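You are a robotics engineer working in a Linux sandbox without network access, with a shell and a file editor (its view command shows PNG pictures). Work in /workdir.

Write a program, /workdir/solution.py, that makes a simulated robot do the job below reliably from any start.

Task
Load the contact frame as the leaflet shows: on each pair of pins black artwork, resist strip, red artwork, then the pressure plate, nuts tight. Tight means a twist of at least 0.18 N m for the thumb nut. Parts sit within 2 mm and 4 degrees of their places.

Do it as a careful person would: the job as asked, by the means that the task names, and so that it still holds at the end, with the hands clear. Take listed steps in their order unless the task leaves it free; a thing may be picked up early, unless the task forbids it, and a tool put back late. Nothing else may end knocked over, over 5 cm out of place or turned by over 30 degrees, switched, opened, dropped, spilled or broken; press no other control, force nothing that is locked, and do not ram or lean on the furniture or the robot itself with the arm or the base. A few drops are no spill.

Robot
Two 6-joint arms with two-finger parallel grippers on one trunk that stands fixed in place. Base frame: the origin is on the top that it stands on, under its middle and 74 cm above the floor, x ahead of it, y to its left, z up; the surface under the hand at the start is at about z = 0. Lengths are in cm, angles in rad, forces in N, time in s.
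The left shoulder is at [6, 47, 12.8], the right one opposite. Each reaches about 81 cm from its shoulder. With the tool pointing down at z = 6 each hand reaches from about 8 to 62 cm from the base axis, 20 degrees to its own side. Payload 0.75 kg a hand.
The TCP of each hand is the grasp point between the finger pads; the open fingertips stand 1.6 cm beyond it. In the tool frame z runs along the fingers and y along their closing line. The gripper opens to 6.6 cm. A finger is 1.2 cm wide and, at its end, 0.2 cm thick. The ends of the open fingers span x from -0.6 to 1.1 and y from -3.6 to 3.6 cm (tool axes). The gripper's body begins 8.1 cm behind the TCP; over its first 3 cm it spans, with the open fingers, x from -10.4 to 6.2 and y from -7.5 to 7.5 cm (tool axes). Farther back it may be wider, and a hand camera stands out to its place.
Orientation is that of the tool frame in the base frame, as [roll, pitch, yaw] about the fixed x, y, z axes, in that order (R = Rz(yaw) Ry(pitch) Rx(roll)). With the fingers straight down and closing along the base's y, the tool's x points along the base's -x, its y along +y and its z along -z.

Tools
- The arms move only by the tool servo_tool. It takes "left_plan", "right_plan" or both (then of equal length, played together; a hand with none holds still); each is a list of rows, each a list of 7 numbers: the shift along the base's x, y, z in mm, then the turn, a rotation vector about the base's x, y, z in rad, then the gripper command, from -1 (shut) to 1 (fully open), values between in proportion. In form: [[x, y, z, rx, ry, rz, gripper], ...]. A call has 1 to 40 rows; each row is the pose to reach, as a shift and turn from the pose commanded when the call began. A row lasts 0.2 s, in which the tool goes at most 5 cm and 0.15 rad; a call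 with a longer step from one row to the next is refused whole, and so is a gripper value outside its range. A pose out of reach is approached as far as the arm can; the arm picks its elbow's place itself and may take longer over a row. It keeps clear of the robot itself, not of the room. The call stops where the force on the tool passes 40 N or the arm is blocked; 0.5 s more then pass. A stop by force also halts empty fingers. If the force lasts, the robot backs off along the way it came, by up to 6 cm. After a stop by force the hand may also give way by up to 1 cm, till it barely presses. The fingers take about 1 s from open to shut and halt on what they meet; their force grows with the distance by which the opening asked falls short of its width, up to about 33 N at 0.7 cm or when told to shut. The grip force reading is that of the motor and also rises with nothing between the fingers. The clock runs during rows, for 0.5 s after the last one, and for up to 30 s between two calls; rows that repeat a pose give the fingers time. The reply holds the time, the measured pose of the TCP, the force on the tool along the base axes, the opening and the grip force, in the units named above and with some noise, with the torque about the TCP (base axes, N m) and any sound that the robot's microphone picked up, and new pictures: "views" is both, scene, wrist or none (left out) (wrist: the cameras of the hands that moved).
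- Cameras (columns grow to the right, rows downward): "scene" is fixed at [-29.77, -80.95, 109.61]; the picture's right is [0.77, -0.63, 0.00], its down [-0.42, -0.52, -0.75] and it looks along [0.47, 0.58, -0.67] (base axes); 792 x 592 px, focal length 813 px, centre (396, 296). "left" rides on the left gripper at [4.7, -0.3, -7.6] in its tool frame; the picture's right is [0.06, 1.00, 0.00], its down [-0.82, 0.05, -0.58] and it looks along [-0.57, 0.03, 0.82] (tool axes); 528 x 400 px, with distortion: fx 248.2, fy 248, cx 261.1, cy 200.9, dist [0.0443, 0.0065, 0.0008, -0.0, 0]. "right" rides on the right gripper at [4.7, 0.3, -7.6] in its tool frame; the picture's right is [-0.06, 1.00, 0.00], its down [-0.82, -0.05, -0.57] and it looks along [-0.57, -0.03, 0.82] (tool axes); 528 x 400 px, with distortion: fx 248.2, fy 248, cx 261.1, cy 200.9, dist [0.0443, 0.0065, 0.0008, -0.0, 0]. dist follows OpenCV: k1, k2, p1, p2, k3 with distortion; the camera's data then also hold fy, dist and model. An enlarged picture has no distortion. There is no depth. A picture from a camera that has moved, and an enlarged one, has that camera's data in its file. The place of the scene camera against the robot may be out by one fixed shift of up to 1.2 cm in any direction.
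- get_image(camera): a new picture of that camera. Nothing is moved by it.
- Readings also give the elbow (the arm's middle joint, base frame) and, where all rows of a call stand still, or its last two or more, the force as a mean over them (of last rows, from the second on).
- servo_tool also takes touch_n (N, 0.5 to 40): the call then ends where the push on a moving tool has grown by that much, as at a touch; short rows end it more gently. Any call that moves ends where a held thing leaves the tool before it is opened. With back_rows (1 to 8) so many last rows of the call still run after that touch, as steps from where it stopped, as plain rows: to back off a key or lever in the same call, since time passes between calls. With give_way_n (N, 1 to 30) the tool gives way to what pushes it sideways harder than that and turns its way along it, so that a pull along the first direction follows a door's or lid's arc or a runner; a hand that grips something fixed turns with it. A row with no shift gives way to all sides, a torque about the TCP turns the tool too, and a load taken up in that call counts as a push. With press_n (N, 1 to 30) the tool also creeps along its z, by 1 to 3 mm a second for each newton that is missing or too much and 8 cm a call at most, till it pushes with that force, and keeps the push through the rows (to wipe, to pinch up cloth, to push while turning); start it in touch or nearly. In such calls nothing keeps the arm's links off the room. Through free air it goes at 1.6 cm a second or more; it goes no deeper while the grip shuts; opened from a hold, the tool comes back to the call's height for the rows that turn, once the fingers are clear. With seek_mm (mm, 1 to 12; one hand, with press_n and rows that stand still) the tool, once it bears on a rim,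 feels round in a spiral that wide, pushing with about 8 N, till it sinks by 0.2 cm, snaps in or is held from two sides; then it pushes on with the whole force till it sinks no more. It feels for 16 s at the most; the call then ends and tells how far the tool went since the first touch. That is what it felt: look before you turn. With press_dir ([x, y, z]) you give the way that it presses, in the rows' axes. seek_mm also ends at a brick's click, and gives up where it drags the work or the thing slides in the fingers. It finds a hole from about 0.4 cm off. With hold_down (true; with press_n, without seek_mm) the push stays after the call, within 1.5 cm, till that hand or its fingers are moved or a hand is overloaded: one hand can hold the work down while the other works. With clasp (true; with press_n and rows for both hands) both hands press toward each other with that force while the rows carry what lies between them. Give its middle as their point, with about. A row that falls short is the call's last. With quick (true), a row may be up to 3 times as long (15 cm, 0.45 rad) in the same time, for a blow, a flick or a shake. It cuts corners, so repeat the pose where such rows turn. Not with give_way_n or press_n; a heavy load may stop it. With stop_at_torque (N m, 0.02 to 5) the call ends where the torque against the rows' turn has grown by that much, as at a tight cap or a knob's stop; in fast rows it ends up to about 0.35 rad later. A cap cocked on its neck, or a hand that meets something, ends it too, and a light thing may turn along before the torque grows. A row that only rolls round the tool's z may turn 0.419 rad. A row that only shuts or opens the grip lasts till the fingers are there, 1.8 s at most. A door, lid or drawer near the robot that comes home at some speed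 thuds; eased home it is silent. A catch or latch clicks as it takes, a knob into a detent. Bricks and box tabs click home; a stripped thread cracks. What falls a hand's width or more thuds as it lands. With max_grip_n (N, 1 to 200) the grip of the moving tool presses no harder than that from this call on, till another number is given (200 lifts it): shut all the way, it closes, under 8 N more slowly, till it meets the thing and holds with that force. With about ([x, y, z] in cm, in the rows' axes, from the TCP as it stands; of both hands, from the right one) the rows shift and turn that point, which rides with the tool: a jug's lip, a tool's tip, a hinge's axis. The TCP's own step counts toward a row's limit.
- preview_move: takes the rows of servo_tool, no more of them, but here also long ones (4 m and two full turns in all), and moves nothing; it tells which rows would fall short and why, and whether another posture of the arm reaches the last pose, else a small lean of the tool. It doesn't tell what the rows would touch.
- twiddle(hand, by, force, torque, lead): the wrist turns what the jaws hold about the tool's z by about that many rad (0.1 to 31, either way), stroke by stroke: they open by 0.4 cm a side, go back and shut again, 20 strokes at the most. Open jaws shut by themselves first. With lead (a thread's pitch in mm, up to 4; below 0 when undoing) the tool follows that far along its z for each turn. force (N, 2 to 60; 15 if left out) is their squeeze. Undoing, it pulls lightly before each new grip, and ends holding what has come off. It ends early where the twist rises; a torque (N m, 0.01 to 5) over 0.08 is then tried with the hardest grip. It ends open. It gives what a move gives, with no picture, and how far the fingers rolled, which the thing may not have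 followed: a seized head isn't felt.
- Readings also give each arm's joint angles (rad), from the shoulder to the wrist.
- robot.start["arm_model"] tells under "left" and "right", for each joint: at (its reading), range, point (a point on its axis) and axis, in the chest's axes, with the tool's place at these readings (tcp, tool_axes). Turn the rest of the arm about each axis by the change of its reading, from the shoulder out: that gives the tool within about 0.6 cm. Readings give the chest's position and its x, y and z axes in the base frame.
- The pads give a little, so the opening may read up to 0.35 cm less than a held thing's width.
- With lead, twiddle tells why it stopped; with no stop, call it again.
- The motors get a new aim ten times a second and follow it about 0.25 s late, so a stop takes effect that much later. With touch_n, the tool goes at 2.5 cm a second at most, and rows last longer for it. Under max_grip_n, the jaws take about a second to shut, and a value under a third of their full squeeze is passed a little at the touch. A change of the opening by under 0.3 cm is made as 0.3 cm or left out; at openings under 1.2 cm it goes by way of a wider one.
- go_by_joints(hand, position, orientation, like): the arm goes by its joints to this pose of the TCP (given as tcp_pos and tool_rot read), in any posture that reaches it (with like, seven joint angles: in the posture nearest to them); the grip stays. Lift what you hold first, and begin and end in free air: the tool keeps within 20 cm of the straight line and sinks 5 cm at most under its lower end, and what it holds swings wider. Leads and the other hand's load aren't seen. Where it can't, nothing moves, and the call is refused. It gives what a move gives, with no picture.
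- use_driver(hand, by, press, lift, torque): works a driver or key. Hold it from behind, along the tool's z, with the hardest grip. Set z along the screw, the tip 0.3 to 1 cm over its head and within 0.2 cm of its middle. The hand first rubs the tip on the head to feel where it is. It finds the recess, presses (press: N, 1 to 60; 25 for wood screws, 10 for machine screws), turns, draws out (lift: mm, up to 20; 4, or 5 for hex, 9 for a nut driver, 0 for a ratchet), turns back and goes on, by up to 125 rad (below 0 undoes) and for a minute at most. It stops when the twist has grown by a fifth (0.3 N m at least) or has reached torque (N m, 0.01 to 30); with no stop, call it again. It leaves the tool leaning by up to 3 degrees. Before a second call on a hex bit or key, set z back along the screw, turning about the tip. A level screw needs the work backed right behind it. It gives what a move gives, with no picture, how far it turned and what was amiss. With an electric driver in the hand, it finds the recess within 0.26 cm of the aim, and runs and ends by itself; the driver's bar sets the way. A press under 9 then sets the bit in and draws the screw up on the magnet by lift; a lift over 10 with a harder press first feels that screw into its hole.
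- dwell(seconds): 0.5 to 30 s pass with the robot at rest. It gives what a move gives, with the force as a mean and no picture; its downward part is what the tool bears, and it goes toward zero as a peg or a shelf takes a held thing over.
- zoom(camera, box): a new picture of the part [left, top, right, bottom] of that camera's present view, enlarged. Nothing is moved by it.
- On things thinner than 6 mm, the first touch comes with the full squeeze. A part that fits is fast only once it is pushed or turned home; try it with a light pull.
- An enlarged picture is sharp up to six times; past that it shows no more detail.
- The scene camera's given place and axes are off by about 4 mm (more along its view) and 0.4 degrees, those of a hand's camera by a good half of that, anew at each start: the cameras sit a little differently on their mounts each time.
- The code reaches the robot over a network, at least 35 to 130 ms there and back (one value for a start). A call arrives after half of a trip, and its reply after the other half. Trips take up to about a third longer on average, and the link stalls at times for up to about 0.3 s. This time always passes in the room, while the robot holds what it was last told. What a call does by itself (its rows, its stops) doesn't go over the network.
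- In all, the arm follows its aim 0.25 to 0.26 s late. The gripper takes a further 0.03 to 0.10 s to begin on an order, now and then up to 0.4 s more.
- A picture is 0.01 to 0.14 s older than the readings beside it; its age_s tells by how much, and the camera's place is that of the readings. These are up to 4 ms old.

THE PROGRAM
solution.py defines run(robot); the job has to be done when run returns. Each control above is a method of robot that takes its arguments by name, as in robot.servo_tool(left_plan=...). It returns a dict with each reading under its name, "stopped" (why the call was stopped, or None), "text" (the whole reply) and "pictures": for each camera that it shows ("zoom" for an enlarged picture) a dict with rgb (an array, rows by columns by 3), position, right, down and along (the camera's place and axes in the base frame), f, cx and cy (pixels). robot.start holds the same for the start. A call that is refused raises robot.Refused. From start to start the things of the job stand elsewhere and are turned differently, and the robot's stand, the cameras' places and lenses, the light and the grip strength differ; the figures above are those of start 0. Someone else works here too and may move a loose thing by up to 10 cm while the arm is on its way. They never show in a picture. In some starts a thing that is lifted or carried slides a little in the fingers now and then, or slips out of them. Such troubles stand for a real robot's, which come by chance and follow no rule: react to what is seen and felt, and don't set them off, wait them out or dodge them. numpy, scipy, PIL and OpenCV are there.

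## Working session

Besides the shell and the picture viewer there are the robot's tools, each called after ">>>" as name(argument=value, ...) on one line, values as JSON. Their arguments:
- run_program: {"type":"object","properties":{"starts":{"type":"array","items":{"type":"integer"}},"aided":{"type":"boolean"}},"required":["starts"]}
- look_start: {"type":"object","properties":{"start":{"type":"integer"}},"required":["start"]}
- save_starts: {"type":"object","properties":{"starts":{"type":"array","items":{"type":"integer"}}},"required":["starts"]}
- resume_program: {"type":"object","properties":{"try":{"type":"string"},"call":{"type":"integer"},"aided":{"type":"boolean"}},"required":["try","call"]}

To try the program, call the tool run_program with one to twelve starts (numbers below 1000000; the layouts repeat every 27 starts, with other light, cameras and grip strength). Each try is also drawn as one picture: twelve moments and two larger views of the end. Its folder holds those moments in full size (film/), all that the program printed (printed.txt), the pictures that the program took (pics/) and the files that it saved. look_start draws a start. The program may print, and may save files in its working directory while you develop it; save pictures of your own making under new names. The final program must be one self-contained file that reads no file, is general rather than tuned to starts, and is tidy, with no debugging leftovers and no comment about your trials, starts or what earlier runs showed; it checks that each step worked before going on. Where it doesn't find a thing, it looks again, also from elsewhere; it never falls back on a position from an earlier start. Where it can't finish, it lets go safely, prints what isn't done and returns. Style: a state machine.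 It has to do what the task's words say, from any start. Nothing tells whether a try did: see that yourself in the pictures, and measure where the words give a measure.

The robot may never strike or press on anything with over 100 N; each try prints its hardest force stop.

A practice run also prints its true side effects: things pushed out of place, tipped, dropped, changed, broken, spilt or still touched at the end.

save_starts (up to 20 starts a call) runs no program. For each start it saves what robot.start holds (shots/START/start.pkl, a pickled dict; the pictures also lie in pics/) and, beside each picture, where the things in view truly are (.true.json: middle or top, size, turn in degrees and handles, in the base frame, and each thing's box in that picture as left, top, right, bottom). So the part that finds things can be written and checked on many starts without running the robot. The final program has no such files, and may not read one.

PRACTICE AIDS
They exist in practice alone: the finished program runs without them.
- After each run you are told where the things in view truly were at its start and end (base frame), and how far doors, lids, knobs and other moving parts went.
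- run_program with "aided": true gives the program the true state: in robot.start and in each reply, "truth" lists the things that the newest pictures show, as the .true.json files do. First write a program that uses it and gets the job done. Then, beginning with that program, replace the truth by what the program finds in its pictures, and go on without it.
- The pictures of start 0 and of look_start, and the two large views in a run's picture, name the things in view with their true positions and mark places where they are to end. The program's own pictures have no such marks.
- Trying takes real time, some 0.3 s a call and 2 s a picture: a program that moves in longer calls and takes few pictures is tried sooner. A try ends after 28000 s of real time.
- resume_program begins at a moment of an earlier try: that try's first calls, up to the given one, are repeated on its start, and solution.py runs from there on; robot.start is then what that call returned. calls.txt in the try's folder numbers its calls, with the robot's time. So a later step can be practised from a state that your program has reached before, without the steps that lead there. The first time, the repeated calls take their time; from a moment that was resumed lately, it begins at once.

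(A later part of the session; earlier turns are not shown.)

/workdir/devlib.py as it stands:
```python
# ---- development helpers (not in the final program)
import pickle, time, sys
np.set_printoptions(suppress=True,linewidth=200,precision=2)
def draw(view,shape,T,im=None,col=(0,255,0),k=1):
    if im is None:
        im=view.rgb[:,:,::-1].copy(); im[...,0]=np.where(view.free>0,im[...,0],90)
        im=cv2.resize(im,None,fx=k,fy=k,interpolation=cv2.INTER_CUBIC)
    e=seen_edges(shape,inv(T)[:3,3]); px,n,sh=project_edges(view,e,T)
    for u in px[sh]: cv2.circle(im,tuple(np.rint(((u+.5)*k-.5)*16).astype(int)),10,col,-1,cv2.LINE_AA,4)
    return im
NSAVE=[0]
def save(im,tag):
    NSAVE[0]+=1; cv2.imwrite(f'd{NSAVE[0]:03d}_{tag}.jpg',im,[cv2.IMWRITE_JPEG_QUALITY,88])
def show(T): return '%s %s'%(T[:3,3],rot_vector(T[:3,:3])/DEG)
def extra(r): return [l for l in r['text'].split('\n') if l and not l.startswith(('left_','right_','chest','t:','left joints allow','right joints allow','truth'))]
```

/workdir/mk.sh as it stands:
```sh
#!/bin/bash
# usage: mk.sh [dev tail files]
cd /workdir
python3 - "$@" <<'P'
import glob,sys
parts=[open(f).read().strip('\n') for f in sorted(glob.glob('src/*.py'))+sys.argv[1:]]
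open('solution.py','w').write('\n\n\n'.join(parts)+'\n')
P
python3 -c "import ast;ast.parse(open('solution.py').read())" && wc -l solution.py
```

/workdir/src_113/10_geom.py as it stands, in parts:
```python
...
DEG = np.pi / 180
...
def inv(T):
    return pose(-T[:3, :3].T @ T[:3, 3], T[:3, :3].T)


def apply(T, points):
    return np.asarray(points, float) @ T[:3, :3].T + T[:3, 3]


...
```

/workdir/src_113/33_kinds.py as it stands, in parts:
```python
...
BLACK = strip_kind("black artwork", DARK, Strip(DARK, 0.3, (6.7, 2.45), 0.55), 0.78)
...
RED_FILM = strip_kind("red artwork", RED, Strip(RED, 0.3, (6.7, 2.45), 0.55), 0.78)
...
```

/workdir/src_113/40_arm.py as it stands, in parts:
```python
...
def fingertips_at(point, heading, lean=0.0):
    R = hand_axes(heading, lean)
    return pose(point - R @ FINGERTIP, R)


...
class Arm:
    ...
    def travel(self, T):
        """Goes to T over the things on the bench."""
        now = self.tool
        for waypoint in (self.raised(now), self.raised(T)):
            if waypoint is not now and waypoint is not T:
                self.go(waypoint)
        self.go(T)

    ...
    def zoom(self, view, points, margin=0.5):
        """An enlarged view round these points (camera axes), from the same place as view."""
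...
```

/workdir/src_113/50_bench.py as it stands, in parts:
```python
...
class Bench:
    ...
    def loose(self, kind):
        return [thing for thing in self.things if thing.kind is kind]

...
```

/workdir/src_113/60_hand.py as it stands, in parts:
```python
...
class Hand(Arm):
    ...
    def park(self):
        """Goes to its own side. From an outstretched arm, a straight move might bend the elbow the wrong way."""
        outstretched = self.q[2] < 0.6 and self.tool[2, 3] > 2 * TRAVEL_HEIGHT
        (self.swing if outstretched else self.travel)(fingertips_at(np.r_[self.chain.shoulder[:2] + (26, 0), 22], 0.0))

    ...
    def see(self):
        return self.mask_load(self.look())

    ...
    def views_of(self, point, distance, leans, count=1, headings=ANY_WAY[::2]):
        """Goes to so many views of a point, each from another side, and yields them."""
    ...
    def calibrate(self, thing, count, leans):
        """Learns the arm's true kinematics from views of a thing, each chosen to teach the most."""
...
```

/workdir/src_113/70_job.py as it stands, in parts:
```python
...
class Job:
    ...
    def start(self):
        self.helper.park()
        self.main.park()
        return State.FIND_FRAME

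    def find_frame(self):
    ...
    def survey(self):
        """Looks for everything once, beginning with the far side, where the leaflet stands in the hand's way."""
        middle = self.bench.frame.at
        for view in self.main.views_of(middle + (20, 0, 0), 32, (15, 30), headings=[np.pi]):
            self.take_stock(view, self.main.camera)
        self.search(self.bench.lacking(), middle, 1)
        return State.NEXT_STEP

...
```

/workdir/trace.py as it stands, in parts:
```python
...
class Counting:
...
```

```bash
cd /workdir && for s in 1032 1048 1024; do echo "== $s"; grep -v "preview" runs/114_start$s/log.txt | grep -B22 -A8 "TROUBLE.*\(held off\|out of reach\)" | cut -c1-230; done
```

```text
== 1032
[254]    settle miss 0.11 0.33
[254]       go [ 0.01 -0.16  0.35] dq[ -0.3   1.6 -13.2   3.9  10.4  -0.5] lead[  0.5  -2.7  23.9  10.  -30.8 -10.8] q[0.86 0.91 0.91 0.4  0.97 2.03]
[254]       go [ 0.06 -0.08  0.37] dq[ 0.7 -6.   0.8 -1.5 -3.1 -1.5] lead[ -0.5 -48.4   9.9   9.1 -17.3  -7.7] q[0.86 0.9  0.93 0.39 0.96 2.03]
[254]       go [ 0.11 -0.02  0.35] dq[-2.1 -3.1 -3.9  3.3  3.7  1.6] lead[ -3.3   1.9  -3.4  10.6 -14.   -4.8] q[0.85 0.9  0.92 0.4  0.96 2.03]
[254]       go [ 0.11 -0.01  0.34] dq[-1.7 -3.9 -2.2  1.7  2.3  1.4] lead[  3.8   2.8  12.9   5.9 -22.6 -12.6] q[0.85 0.9  0.92 0.4  0.96 2.03]
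[254]       go [ 0.11 -0.01  0.33] dq[-1.7 -3.8 -2.2  1.7  2.2  1.4] lead[  3.8   2.6  12.9   5.9 -22.6 -12.6] q[0.85 0.9  0.92 0.4  0.96 2.03]
[254]       go [ 0.11 -0.01  0.33] dq[-1.7 -3.8 -2.2  1.7  2.2  1.4] lead[  3.8   2.6  12.9   5.9 -22.6 -12.6] q[0.85 0.9  0.92 0.4  0.96 2.03]
[254]       go [ 0.11 -0.01  0.33] dq[-1.7 -3.8 -2.2  1.7  2.2  1.4] lead[  3.8   2.6  12.9   5.9 -22.6 -12.6] q[0.85 0.9  0.92 0.4  0.96 2.03]
[254]       go [ 0.11 -0.01  0.33] dq[-1.6 -4.4 -0.9  1.6  0.6  1.4] lead[  3.7   3.2  11.6   6.1 -21.  -12.6] q[0.86 0.9  0.92 0.4  0.96 2.03]
[255]    set_fingers (0, 15.0) -> 4.93 tips[41.14 -5.7   0.98]
[260]    fit d045 Strip s0.98 v0.90 d10 [-0.09 -0.03 -0.09] [ 1.27  0.14 -1.22]
[260] PLACE t=275 left ('black artwork', (0, -5.0, 2.4)) 
[261]    first_allowed left n2 k0 cost0.2 tips[27.4 15.   2.8] head-4 lean30
[265]    fit d046 Strip s0.86 v0.90 d10 [ 0.   -0.01 -0.02] [ 0.87  0.01 -0.01]
[265]    fit d047 Frame s0.93 v0.19 d21 [-0.02 -0.03 -0.02] [-0.01 -0.01  0.07]
[268]    fit d048 Strip s0.93 v0.90 d10 [0.   0.   0.01] [-0.44 -0.1   0.05]
[268]    fit d049 Frame s0.96 v0.10 d16 [-0.02  0.01  0.02] [-0.    0.   -0.04]
[271]    settle RAISED the left hand is held off [28.4 15.2  5.7]
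[271]       go [ 0.02  0.04 -0.16] dq[-2.2  3.8  0.9  2.4 -1.  -2.8] lead[  5.8   2.2 -13.5   2.5  -8.2   2.6] q[0.7  0.5  1.56 0.46 1.49 0.51]
[271]       go [ 0.17 -0.1   0.06] dq[  0.3   6.5 -13.7  -2.6   8.7   0.8] lead[  4.5 -44.    0.5   6.1  -7.6   0.8] q[0.7  0.5  1.54 0.46 1.5  0.51]
[271]       go [ 0.18 -0.14  0.34] dq[ 0.3 -5.2 -6.4 -1.2  0.8  1.4] lead[  2.2 -35.7  11.1  12.4  -9.3  -8.5] q[0.7  0.49 1.55 0.46 1.49 0.52]
[271] RECOVER t=286 left ('black artwork', (0, -5.0, 2.4)) 
[271] TROUBLE the left hand is held off [28.4 15.2  5.7]
[273] PLACE t=288 left ('black artwork', (0, -5.0, 2.4)) 
[274]    first_allowed left n2 k0 cost2.2 tips[31.2 15.1  2.8] head176 lean30
[277]    fit d050 Strip s0.84 v0.90 d10 [ 0.04 -0.   -0.04] [-0.12 -0.06  0.03]
[277]    fit d051 Frame s0.80 v0.20 d22 [ 0.05 -0.03 -0.04] [-0.01  0.03  0.1 ]
[280]    fit d052 Strip s0.91 v0.90 d10 [-0.02  0.    0.03] [ 0.66  0.25 -0.01]
[280]    fit d053 Frame s0.86 v0.22 d17 [-0.01 -0.    0.  ] [ 0.   -0.03 -0.01]
[288]    settle miss 0.14 0.04
[288]       go [-0.12 -0.02 -0.11] dq[ 3.3  2.5  0.8 -1.1  1.4  4.5] lead[ 5.8  3.6 -7.7 -9.4 -1.9 17.6] q[ 1.14  0.33  1.83 -0.66  1.08 -1.69]
== 1048
[436]    fit d077 Frame s0.91 v0.24 d21 [ 0.04 -0.04 -0.01] [ 0.01 -0.03  0.  ]
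[439]    fit d078 Strip s0.97 v0.91 d10 [-0.03  0.01 -0.03] [ 0.26 -0.55 -0.11]
[439]    fit d079 Frame s0.90 v0.08 d16 [ 0.02 -0.    0.01] [ 0.01 -0.01 -0.01]
[440]    settle miss 0.05 0.03
[441]    dip 0.73 mark[[-5.69, 5.09, 3.94], [5.5, 5.11, 3.65]]
[443]    fit d080 Strip s0.85 v0.91 d10 [-0.02  0.01 -0.01] [-0.41 -0.13 -0.03]
[445]    set_fingers (6.2, None) -> 6.22 tips[30.21 24.98  2.9 ]
[446] CHECK t=503 left ('resist strip', (0, 5.0, 2.6999999999999997)) 
[448]    fit d081 Strip s0.88 v1.00 d14 [-0.05  0.   -0.11] [ 0.16 -1.05 -0.1 ]
[448] FIND_PART t=504 left ('red artwork', (0, -5.0, 2.9)) 
[448] PICK t=504 left ('red artwork', (0, -5.0, 2.9)) red artwork(56.9,-2.6,1.40|-74)
[449]    first_allowed left n3 k0 cost6.8 tips[55.4  2.4  0.7] head102 lean30
[453]    fit d082 Strip s0.90 v0.81 d19 [-0.06 -0.09 -0.15] [-2.25 -0.29  0.01]
[456]    fit d083 Strip s0.90 v0.54 d12 [ 0.04  0.01 -0.08] [-0.33  0.23  0.03]
[456]    settle miss 0.10 0.12
[461]    settle RAISED the left hand is held off [54.9  3.4  1.9]
[461]       go [-0.04 -0.33  0.58] dq[  1.9  -2.8 -11.1   8.2   7.8   1.8] lead[ -5.   -0.4  20.3   7.  -11.4  -9.3] q[0.68 0.89 0.94 0.31 0.83 2.45]
[461]       go [-0.06 -0.35  0.49] dq[ 4.2 -2.5 -9.1  0.9  4.   1.6] lead[-7.2 -0.6 18.3  8.3 -7.6 -9. ] q[0.68 0.89 0.94 0.3  0.83 2.45]
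[461]       go [-0.08 -0.36  0.46] dq[ 5.4 -2.8 -7.5 -2.7  1.7  1.5] lead[-8.5 -0.4 16.7 11.9 -5.3 -9. ] q[0.68 0.89 0.94 0.3  0.83 2.45]
[461]       go [-0.09 -0.38  0.42] dq[ 5.7 -2.2 -7.6 -2.6  1.5  0.3] lead[-8.8 -0.9 16.8 17.8 -5.1 -7.8] q[0.68 0.89 0.94 0.3  0.83 2.45]
[461]       go [-0.24 -0.39  0.18] dq[ 6.2 -2.1  0.2  3.5 -3.4 -3. ] lead[-9.3 -1.1  9.1 11.7 -0.2 -2.7] q[0.69 0.89 0.95 0.3  0.82 2.45]
[461] RECOVER t=518 left ('red artwork', (0, -5.0, 2.9)) red artwork(56.8,-2.5,1.40|-73)
[461] TROUBLE the left hand is held off [54.9  3.4  1.9]
[463] FIND_PART t=520 left ('red artwork', (0, -5.0, 2.9)) 
[464]    first_allowed left n2 k0 cost2.7 tips[49.7  9.3 16.9] head-60 lean-25
[468]    things red artwork(56.8,-2.5,1.40|-74)
[468] PICK t=529 left ('red artwork', (0, -5.0, 2.9)) red artwork(56.8,-2.5,1.40|-74)
[469]    first_allowed left n3 k0 cost9.5 tips[55.4  2.4  0.7] head102 lean30
[471]    first_allowed right n13 k0 cost2.2 tips[ 52.9 -10.   21.4] head-120 lean40
[474]    fit d084 Strip s0.92 v1.00 d32 [ 0.   -0.    0.02] [ 0.03 -0.08 -0.02]
[475]    first_allowed right n12 k0 cost2.1 tips[53.5 -2.6  8.3] head-180 lean40
== 1024
[77]    things black artwork(40.2,-8.1,1.40|-89)
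[77]    things resist strip(32.1,-8.4,1.40|-89) resist strip(31.7,24.9,2.68|0) resist strip(31.7,15.2,2.52|-2)
[77]    things red artwork(48.2,-7.9,1.40|-89)
[78]    first_allowed left n41 k0 cost0.1 tips[31.8 44.2 21.9] head30 lean15
[81]    things black artwork(33.3,44.0,1.19|-90)
[82]    first_allowed left n9 k0 cost1.4 tips[17.8  1.2 21.1] head60 lean30
[85]    things resist strip(31.8,15.7,1.52|-2)
[86]    things resist strip(32.3,16.2,1.40|-6)
[86]    things red artwork(48.2,-8.3,1.40|92)
[87]    first_allowed left n26 k0 cost0.4 tips[15.  44.5 21.9] head120 lean15
[91]    first_allowed left n4 k0 cost2.7 tips[41.5  8.5 16.7] head-60 lean-25
[94]    things resist strip(32.1,-8.3,1.40|-88)
[94]    things red artwork(48.2,-7.9,1.40|-89)
[95]    first_allowed left n30 k0 cost0.3 tips[48.5 44.5 21.9] head-90 lean15
[98]    things resist strip(49.4,43.9,1.40|-90)
[98]    things red artwork(41.3,44.0,1.40|-90)
[98] FIND_PART t=162 left ('register pin', (-5.6, -5.0, 1.2)) 
[98] PICK t=162 left ('register pin', (-5.6, -5.0, 1.2)) register pin(14.7,38.5,0.40|55)
[118]    first_allowed left n62 k19 cost1.5 tips[14.7 38.5  2. ] head-65 lean22
[122]    fit d011 Pin s0.75 v1.00 d19 [-0.05 -0.1   0.02] [-0.01  0.    0.  ]
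[123] REPLY None ["left hand out of reach, approached as far as the arm can: row 1 (row 1: the arm would meet the robot's body; short by 1.1 cm and 0.017 rad)"]
[123] RECOVER t=171 left ('register pin', (-5.6, -5.0, 1.2)) register pin(14.8,38.5,0.40|55)
[123] TROUBLE the left hand stopped: out of reach
[124] FIND_PART t=172 left ('register pin', (-5.6, -5.0, 1.2)) 
[125]    first_allowed left n26 k0 cost0.3 tips[14.8 38.2 21.9] head30 lean15
[128]    things pin holder(11.8,34.5,0.00|55)
[129]    first_allowed left n15 k0 cost0.5 tips[15.  38.5 21.9] head120 lean15
[132]    things pin holder(11.4,33.7,0.00|55)
[132]    pin colour True [255. 209. 108.] 255.0 d34
[132]    pin colour True [255. 209. 111.] 255.0 d33
[132]    pin colour True [255. 180.  87.] 255.0 d32
```

```bash
cd /workdir && cp final_113.py solution.py && ls v | head -40; ls runs/001_*/pics 2>/dev/null | head -20; ls -d runs/00[1-6]_* 
```

```text
R.pkl
a.png
b.png
h.txt
scenes0.png
scenes1.png
scenes2.png
runs/003_start0
runs/004_start5
runs/005_start0
runs/006_start0
runs/006_start1
runs/006_start10
runs/006_start9
```

```bash
cd /workdir && cat > x_look.py <<'E'
def run(robot):
    j=Job(Counting(robot)); j.start(); j.find_frame(); j.calibrate(); j.survey()
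    h=j.main
    def z(box,tag):
        p=robot.zoom(camera='left',box=box)['pictures']['zoom']['rgb']; save(np.ascontiguousarray(p[::-1,::-1,::-1]),tag)
    for kind in (BLACK,RED_FILM):
        t=j.bench.loose(kind)[0]
        for view in h.views_of(t.at,16,(15,0)):
            c=h.zoom(view,apply(inv(h.camera)@t.T,[(x,y,0) for x in (-7,7) for y in (-2.5,2.5)])); save(np.ascontiguousarray(c.rgb[:,:,::-1]),'art')
    for y in (8,19,30):
        h.travel(fingertips_at(np.array([38.,y,16]),0.0,-28*DEG))
        v=h.see(); save(np.ascontiguousarray(v.rgb[::-1,::-1,::-1]),'leaf')
        z([130,20,400,224],'leafz')
    h.park()
E
./mk.sh devlib.py trace.py x_look.py
```

```text
2244 solution.py
```

>>> run_program(starts=[0], aided=true)

```text
start 0: the program ran to its end; ended at 139 s after 103 calls; force stops 0; side effects: none; picture: runs/115_start0/film.png
truly, at the start (base frame, cm): register pin middle [19.0, 43.6, 2.1], turned 84.0 degrees; register pin middle [18.6, 39.7, 2.1], turned 84.0 degrees; register pin middle [18.1, 35.7, 2.1], turned 84.0 degrees; register pin middle [17.7, 31.7, 2.1], turned 84.0 degrees; bottom artwork middle [32.4, 40.2, 1.6], turned 8.0 degrees; resist strip middle [48.2, 42.5, 1.5], turned 8.0 degrees; top artwork middle [40.3, 41.4, 1.6], turned 8.0 degrees; bottom artwork middle [38.1, -6.3, 1.6], turned -22.0 degrees; resist strip middle [30.7, -3.3, 1.5], turned -22.0 degrees; top artwork middle [45.5, -9.3, 1.6], turned -22.0 degrees; pressure plate middle [47.8, 19.4, 1.7], turned -87.0 degrees; thumb nut middle [16.1, -6.4, 0.8], turned -75.0 degrees; thumb nut middle [17.9, 14.1, 0.8], turned 142.0 degrees; leaflet middle [59.9, -51.0, 13.3], turned -90.0 degrees; spacer sleeve middle [42.5, -33.0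, 1.6], turned 90.0 degrees; spacer sleeve middle [36.5, -33.0, 1.6], turned 90.0 degrees
truly, at the end (base frame, cm): register pin middle [19.0, 43.6, 2.1], turned 84.0 degrees; register pin middle [18.6, 39.7, 2.1], turned 84.0 degrees; register pin middle [18.1, 35.7, 2.1], turned 84.0 degrees; register pin middle [17.7, 31.7, 2.1], turned 84.0 degrees; bottom artwork middle [32.4, 40.2, 1.6], turned 8.0 degrees; resist strip middle [48.2, 42.5, 1.5], turned 8.0 degrees; top artwork middle [40.3, 41.4, 1.6], turned 8.0 degrees; bottom artwork middle [38.1, -6.3, 1.6], turned -22.0 degrees; resist strip middle [30.7, -3.3, 1.5], turned -22.0 degrees; top artwork middle [45.5, -9.3, 1.6], turned -22.0 degrees; pressure plate middle [47.8, 19.4, 1.7], turned -87.0 degrees; thumb nut middle [16.1, -6.4, 0.8], turned -75.0 degrees; thumb nut middle [17.9, 14.1, 0.8], turned 142.0 degrees; artwork rest middle [40.3, 41.4, 0.7], turned -82.0 degrees; spacer sleeve middle [30.5, -33.0, 1.6], turned 90.0 degrees; spacer sleeve middle [36.5, -33.0, 1.6], turned 90.0 degrees
```

```bash
cd /workdir && cp final_113.py solution.py && python3 - <<'E'
import cv2,glob,numpy as np
fs=sorted(glob.glob('runs/115_start0/**/d*_art.jpg',recursive=True)+glob.glob('runs/115_start0/**/d*_leaf*.jpg',recursive=True))
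print([f.split('/')[-1] for f in fs])
ims=[cv2.resize(cv2.imread(f),(528,400)) for f in fs]
while len(ims)%3: ims.append(np.zeros_like(ims[0]))
cv2.imwrite('v/a.png',np.vstack([np.hstack(ims[i:i+3]) for i in range(0,len(ims),3)]))
E
```

```text
['d011_art.jpg', 'd012_leaf.jpg', 'd013_leafz.jpg', 'd014_leaf.jpg', 'd015_leafz.jpg', 'd016_leaf.jpg', 'd017_leafz.jpg']
```

View /workdir/v/a.png

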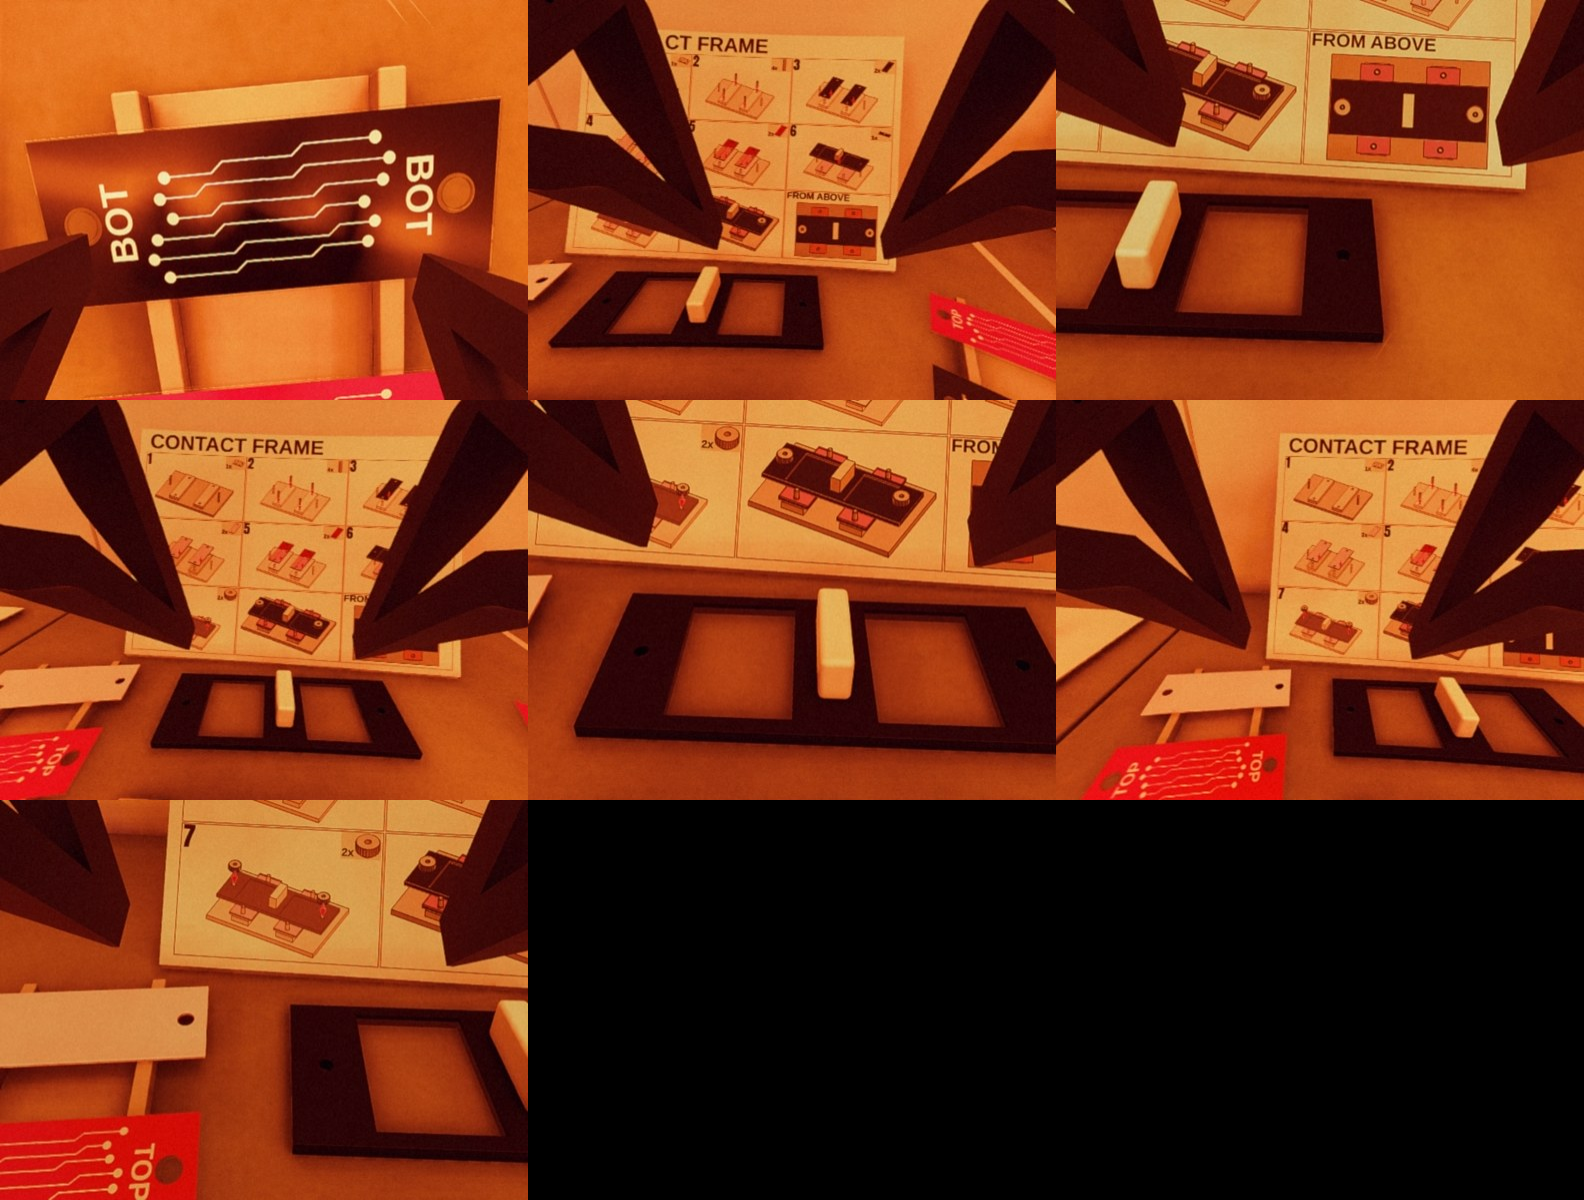

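```bash
cd /workdir && cmp solution.py final_113.py
```

```text
(no output)
```

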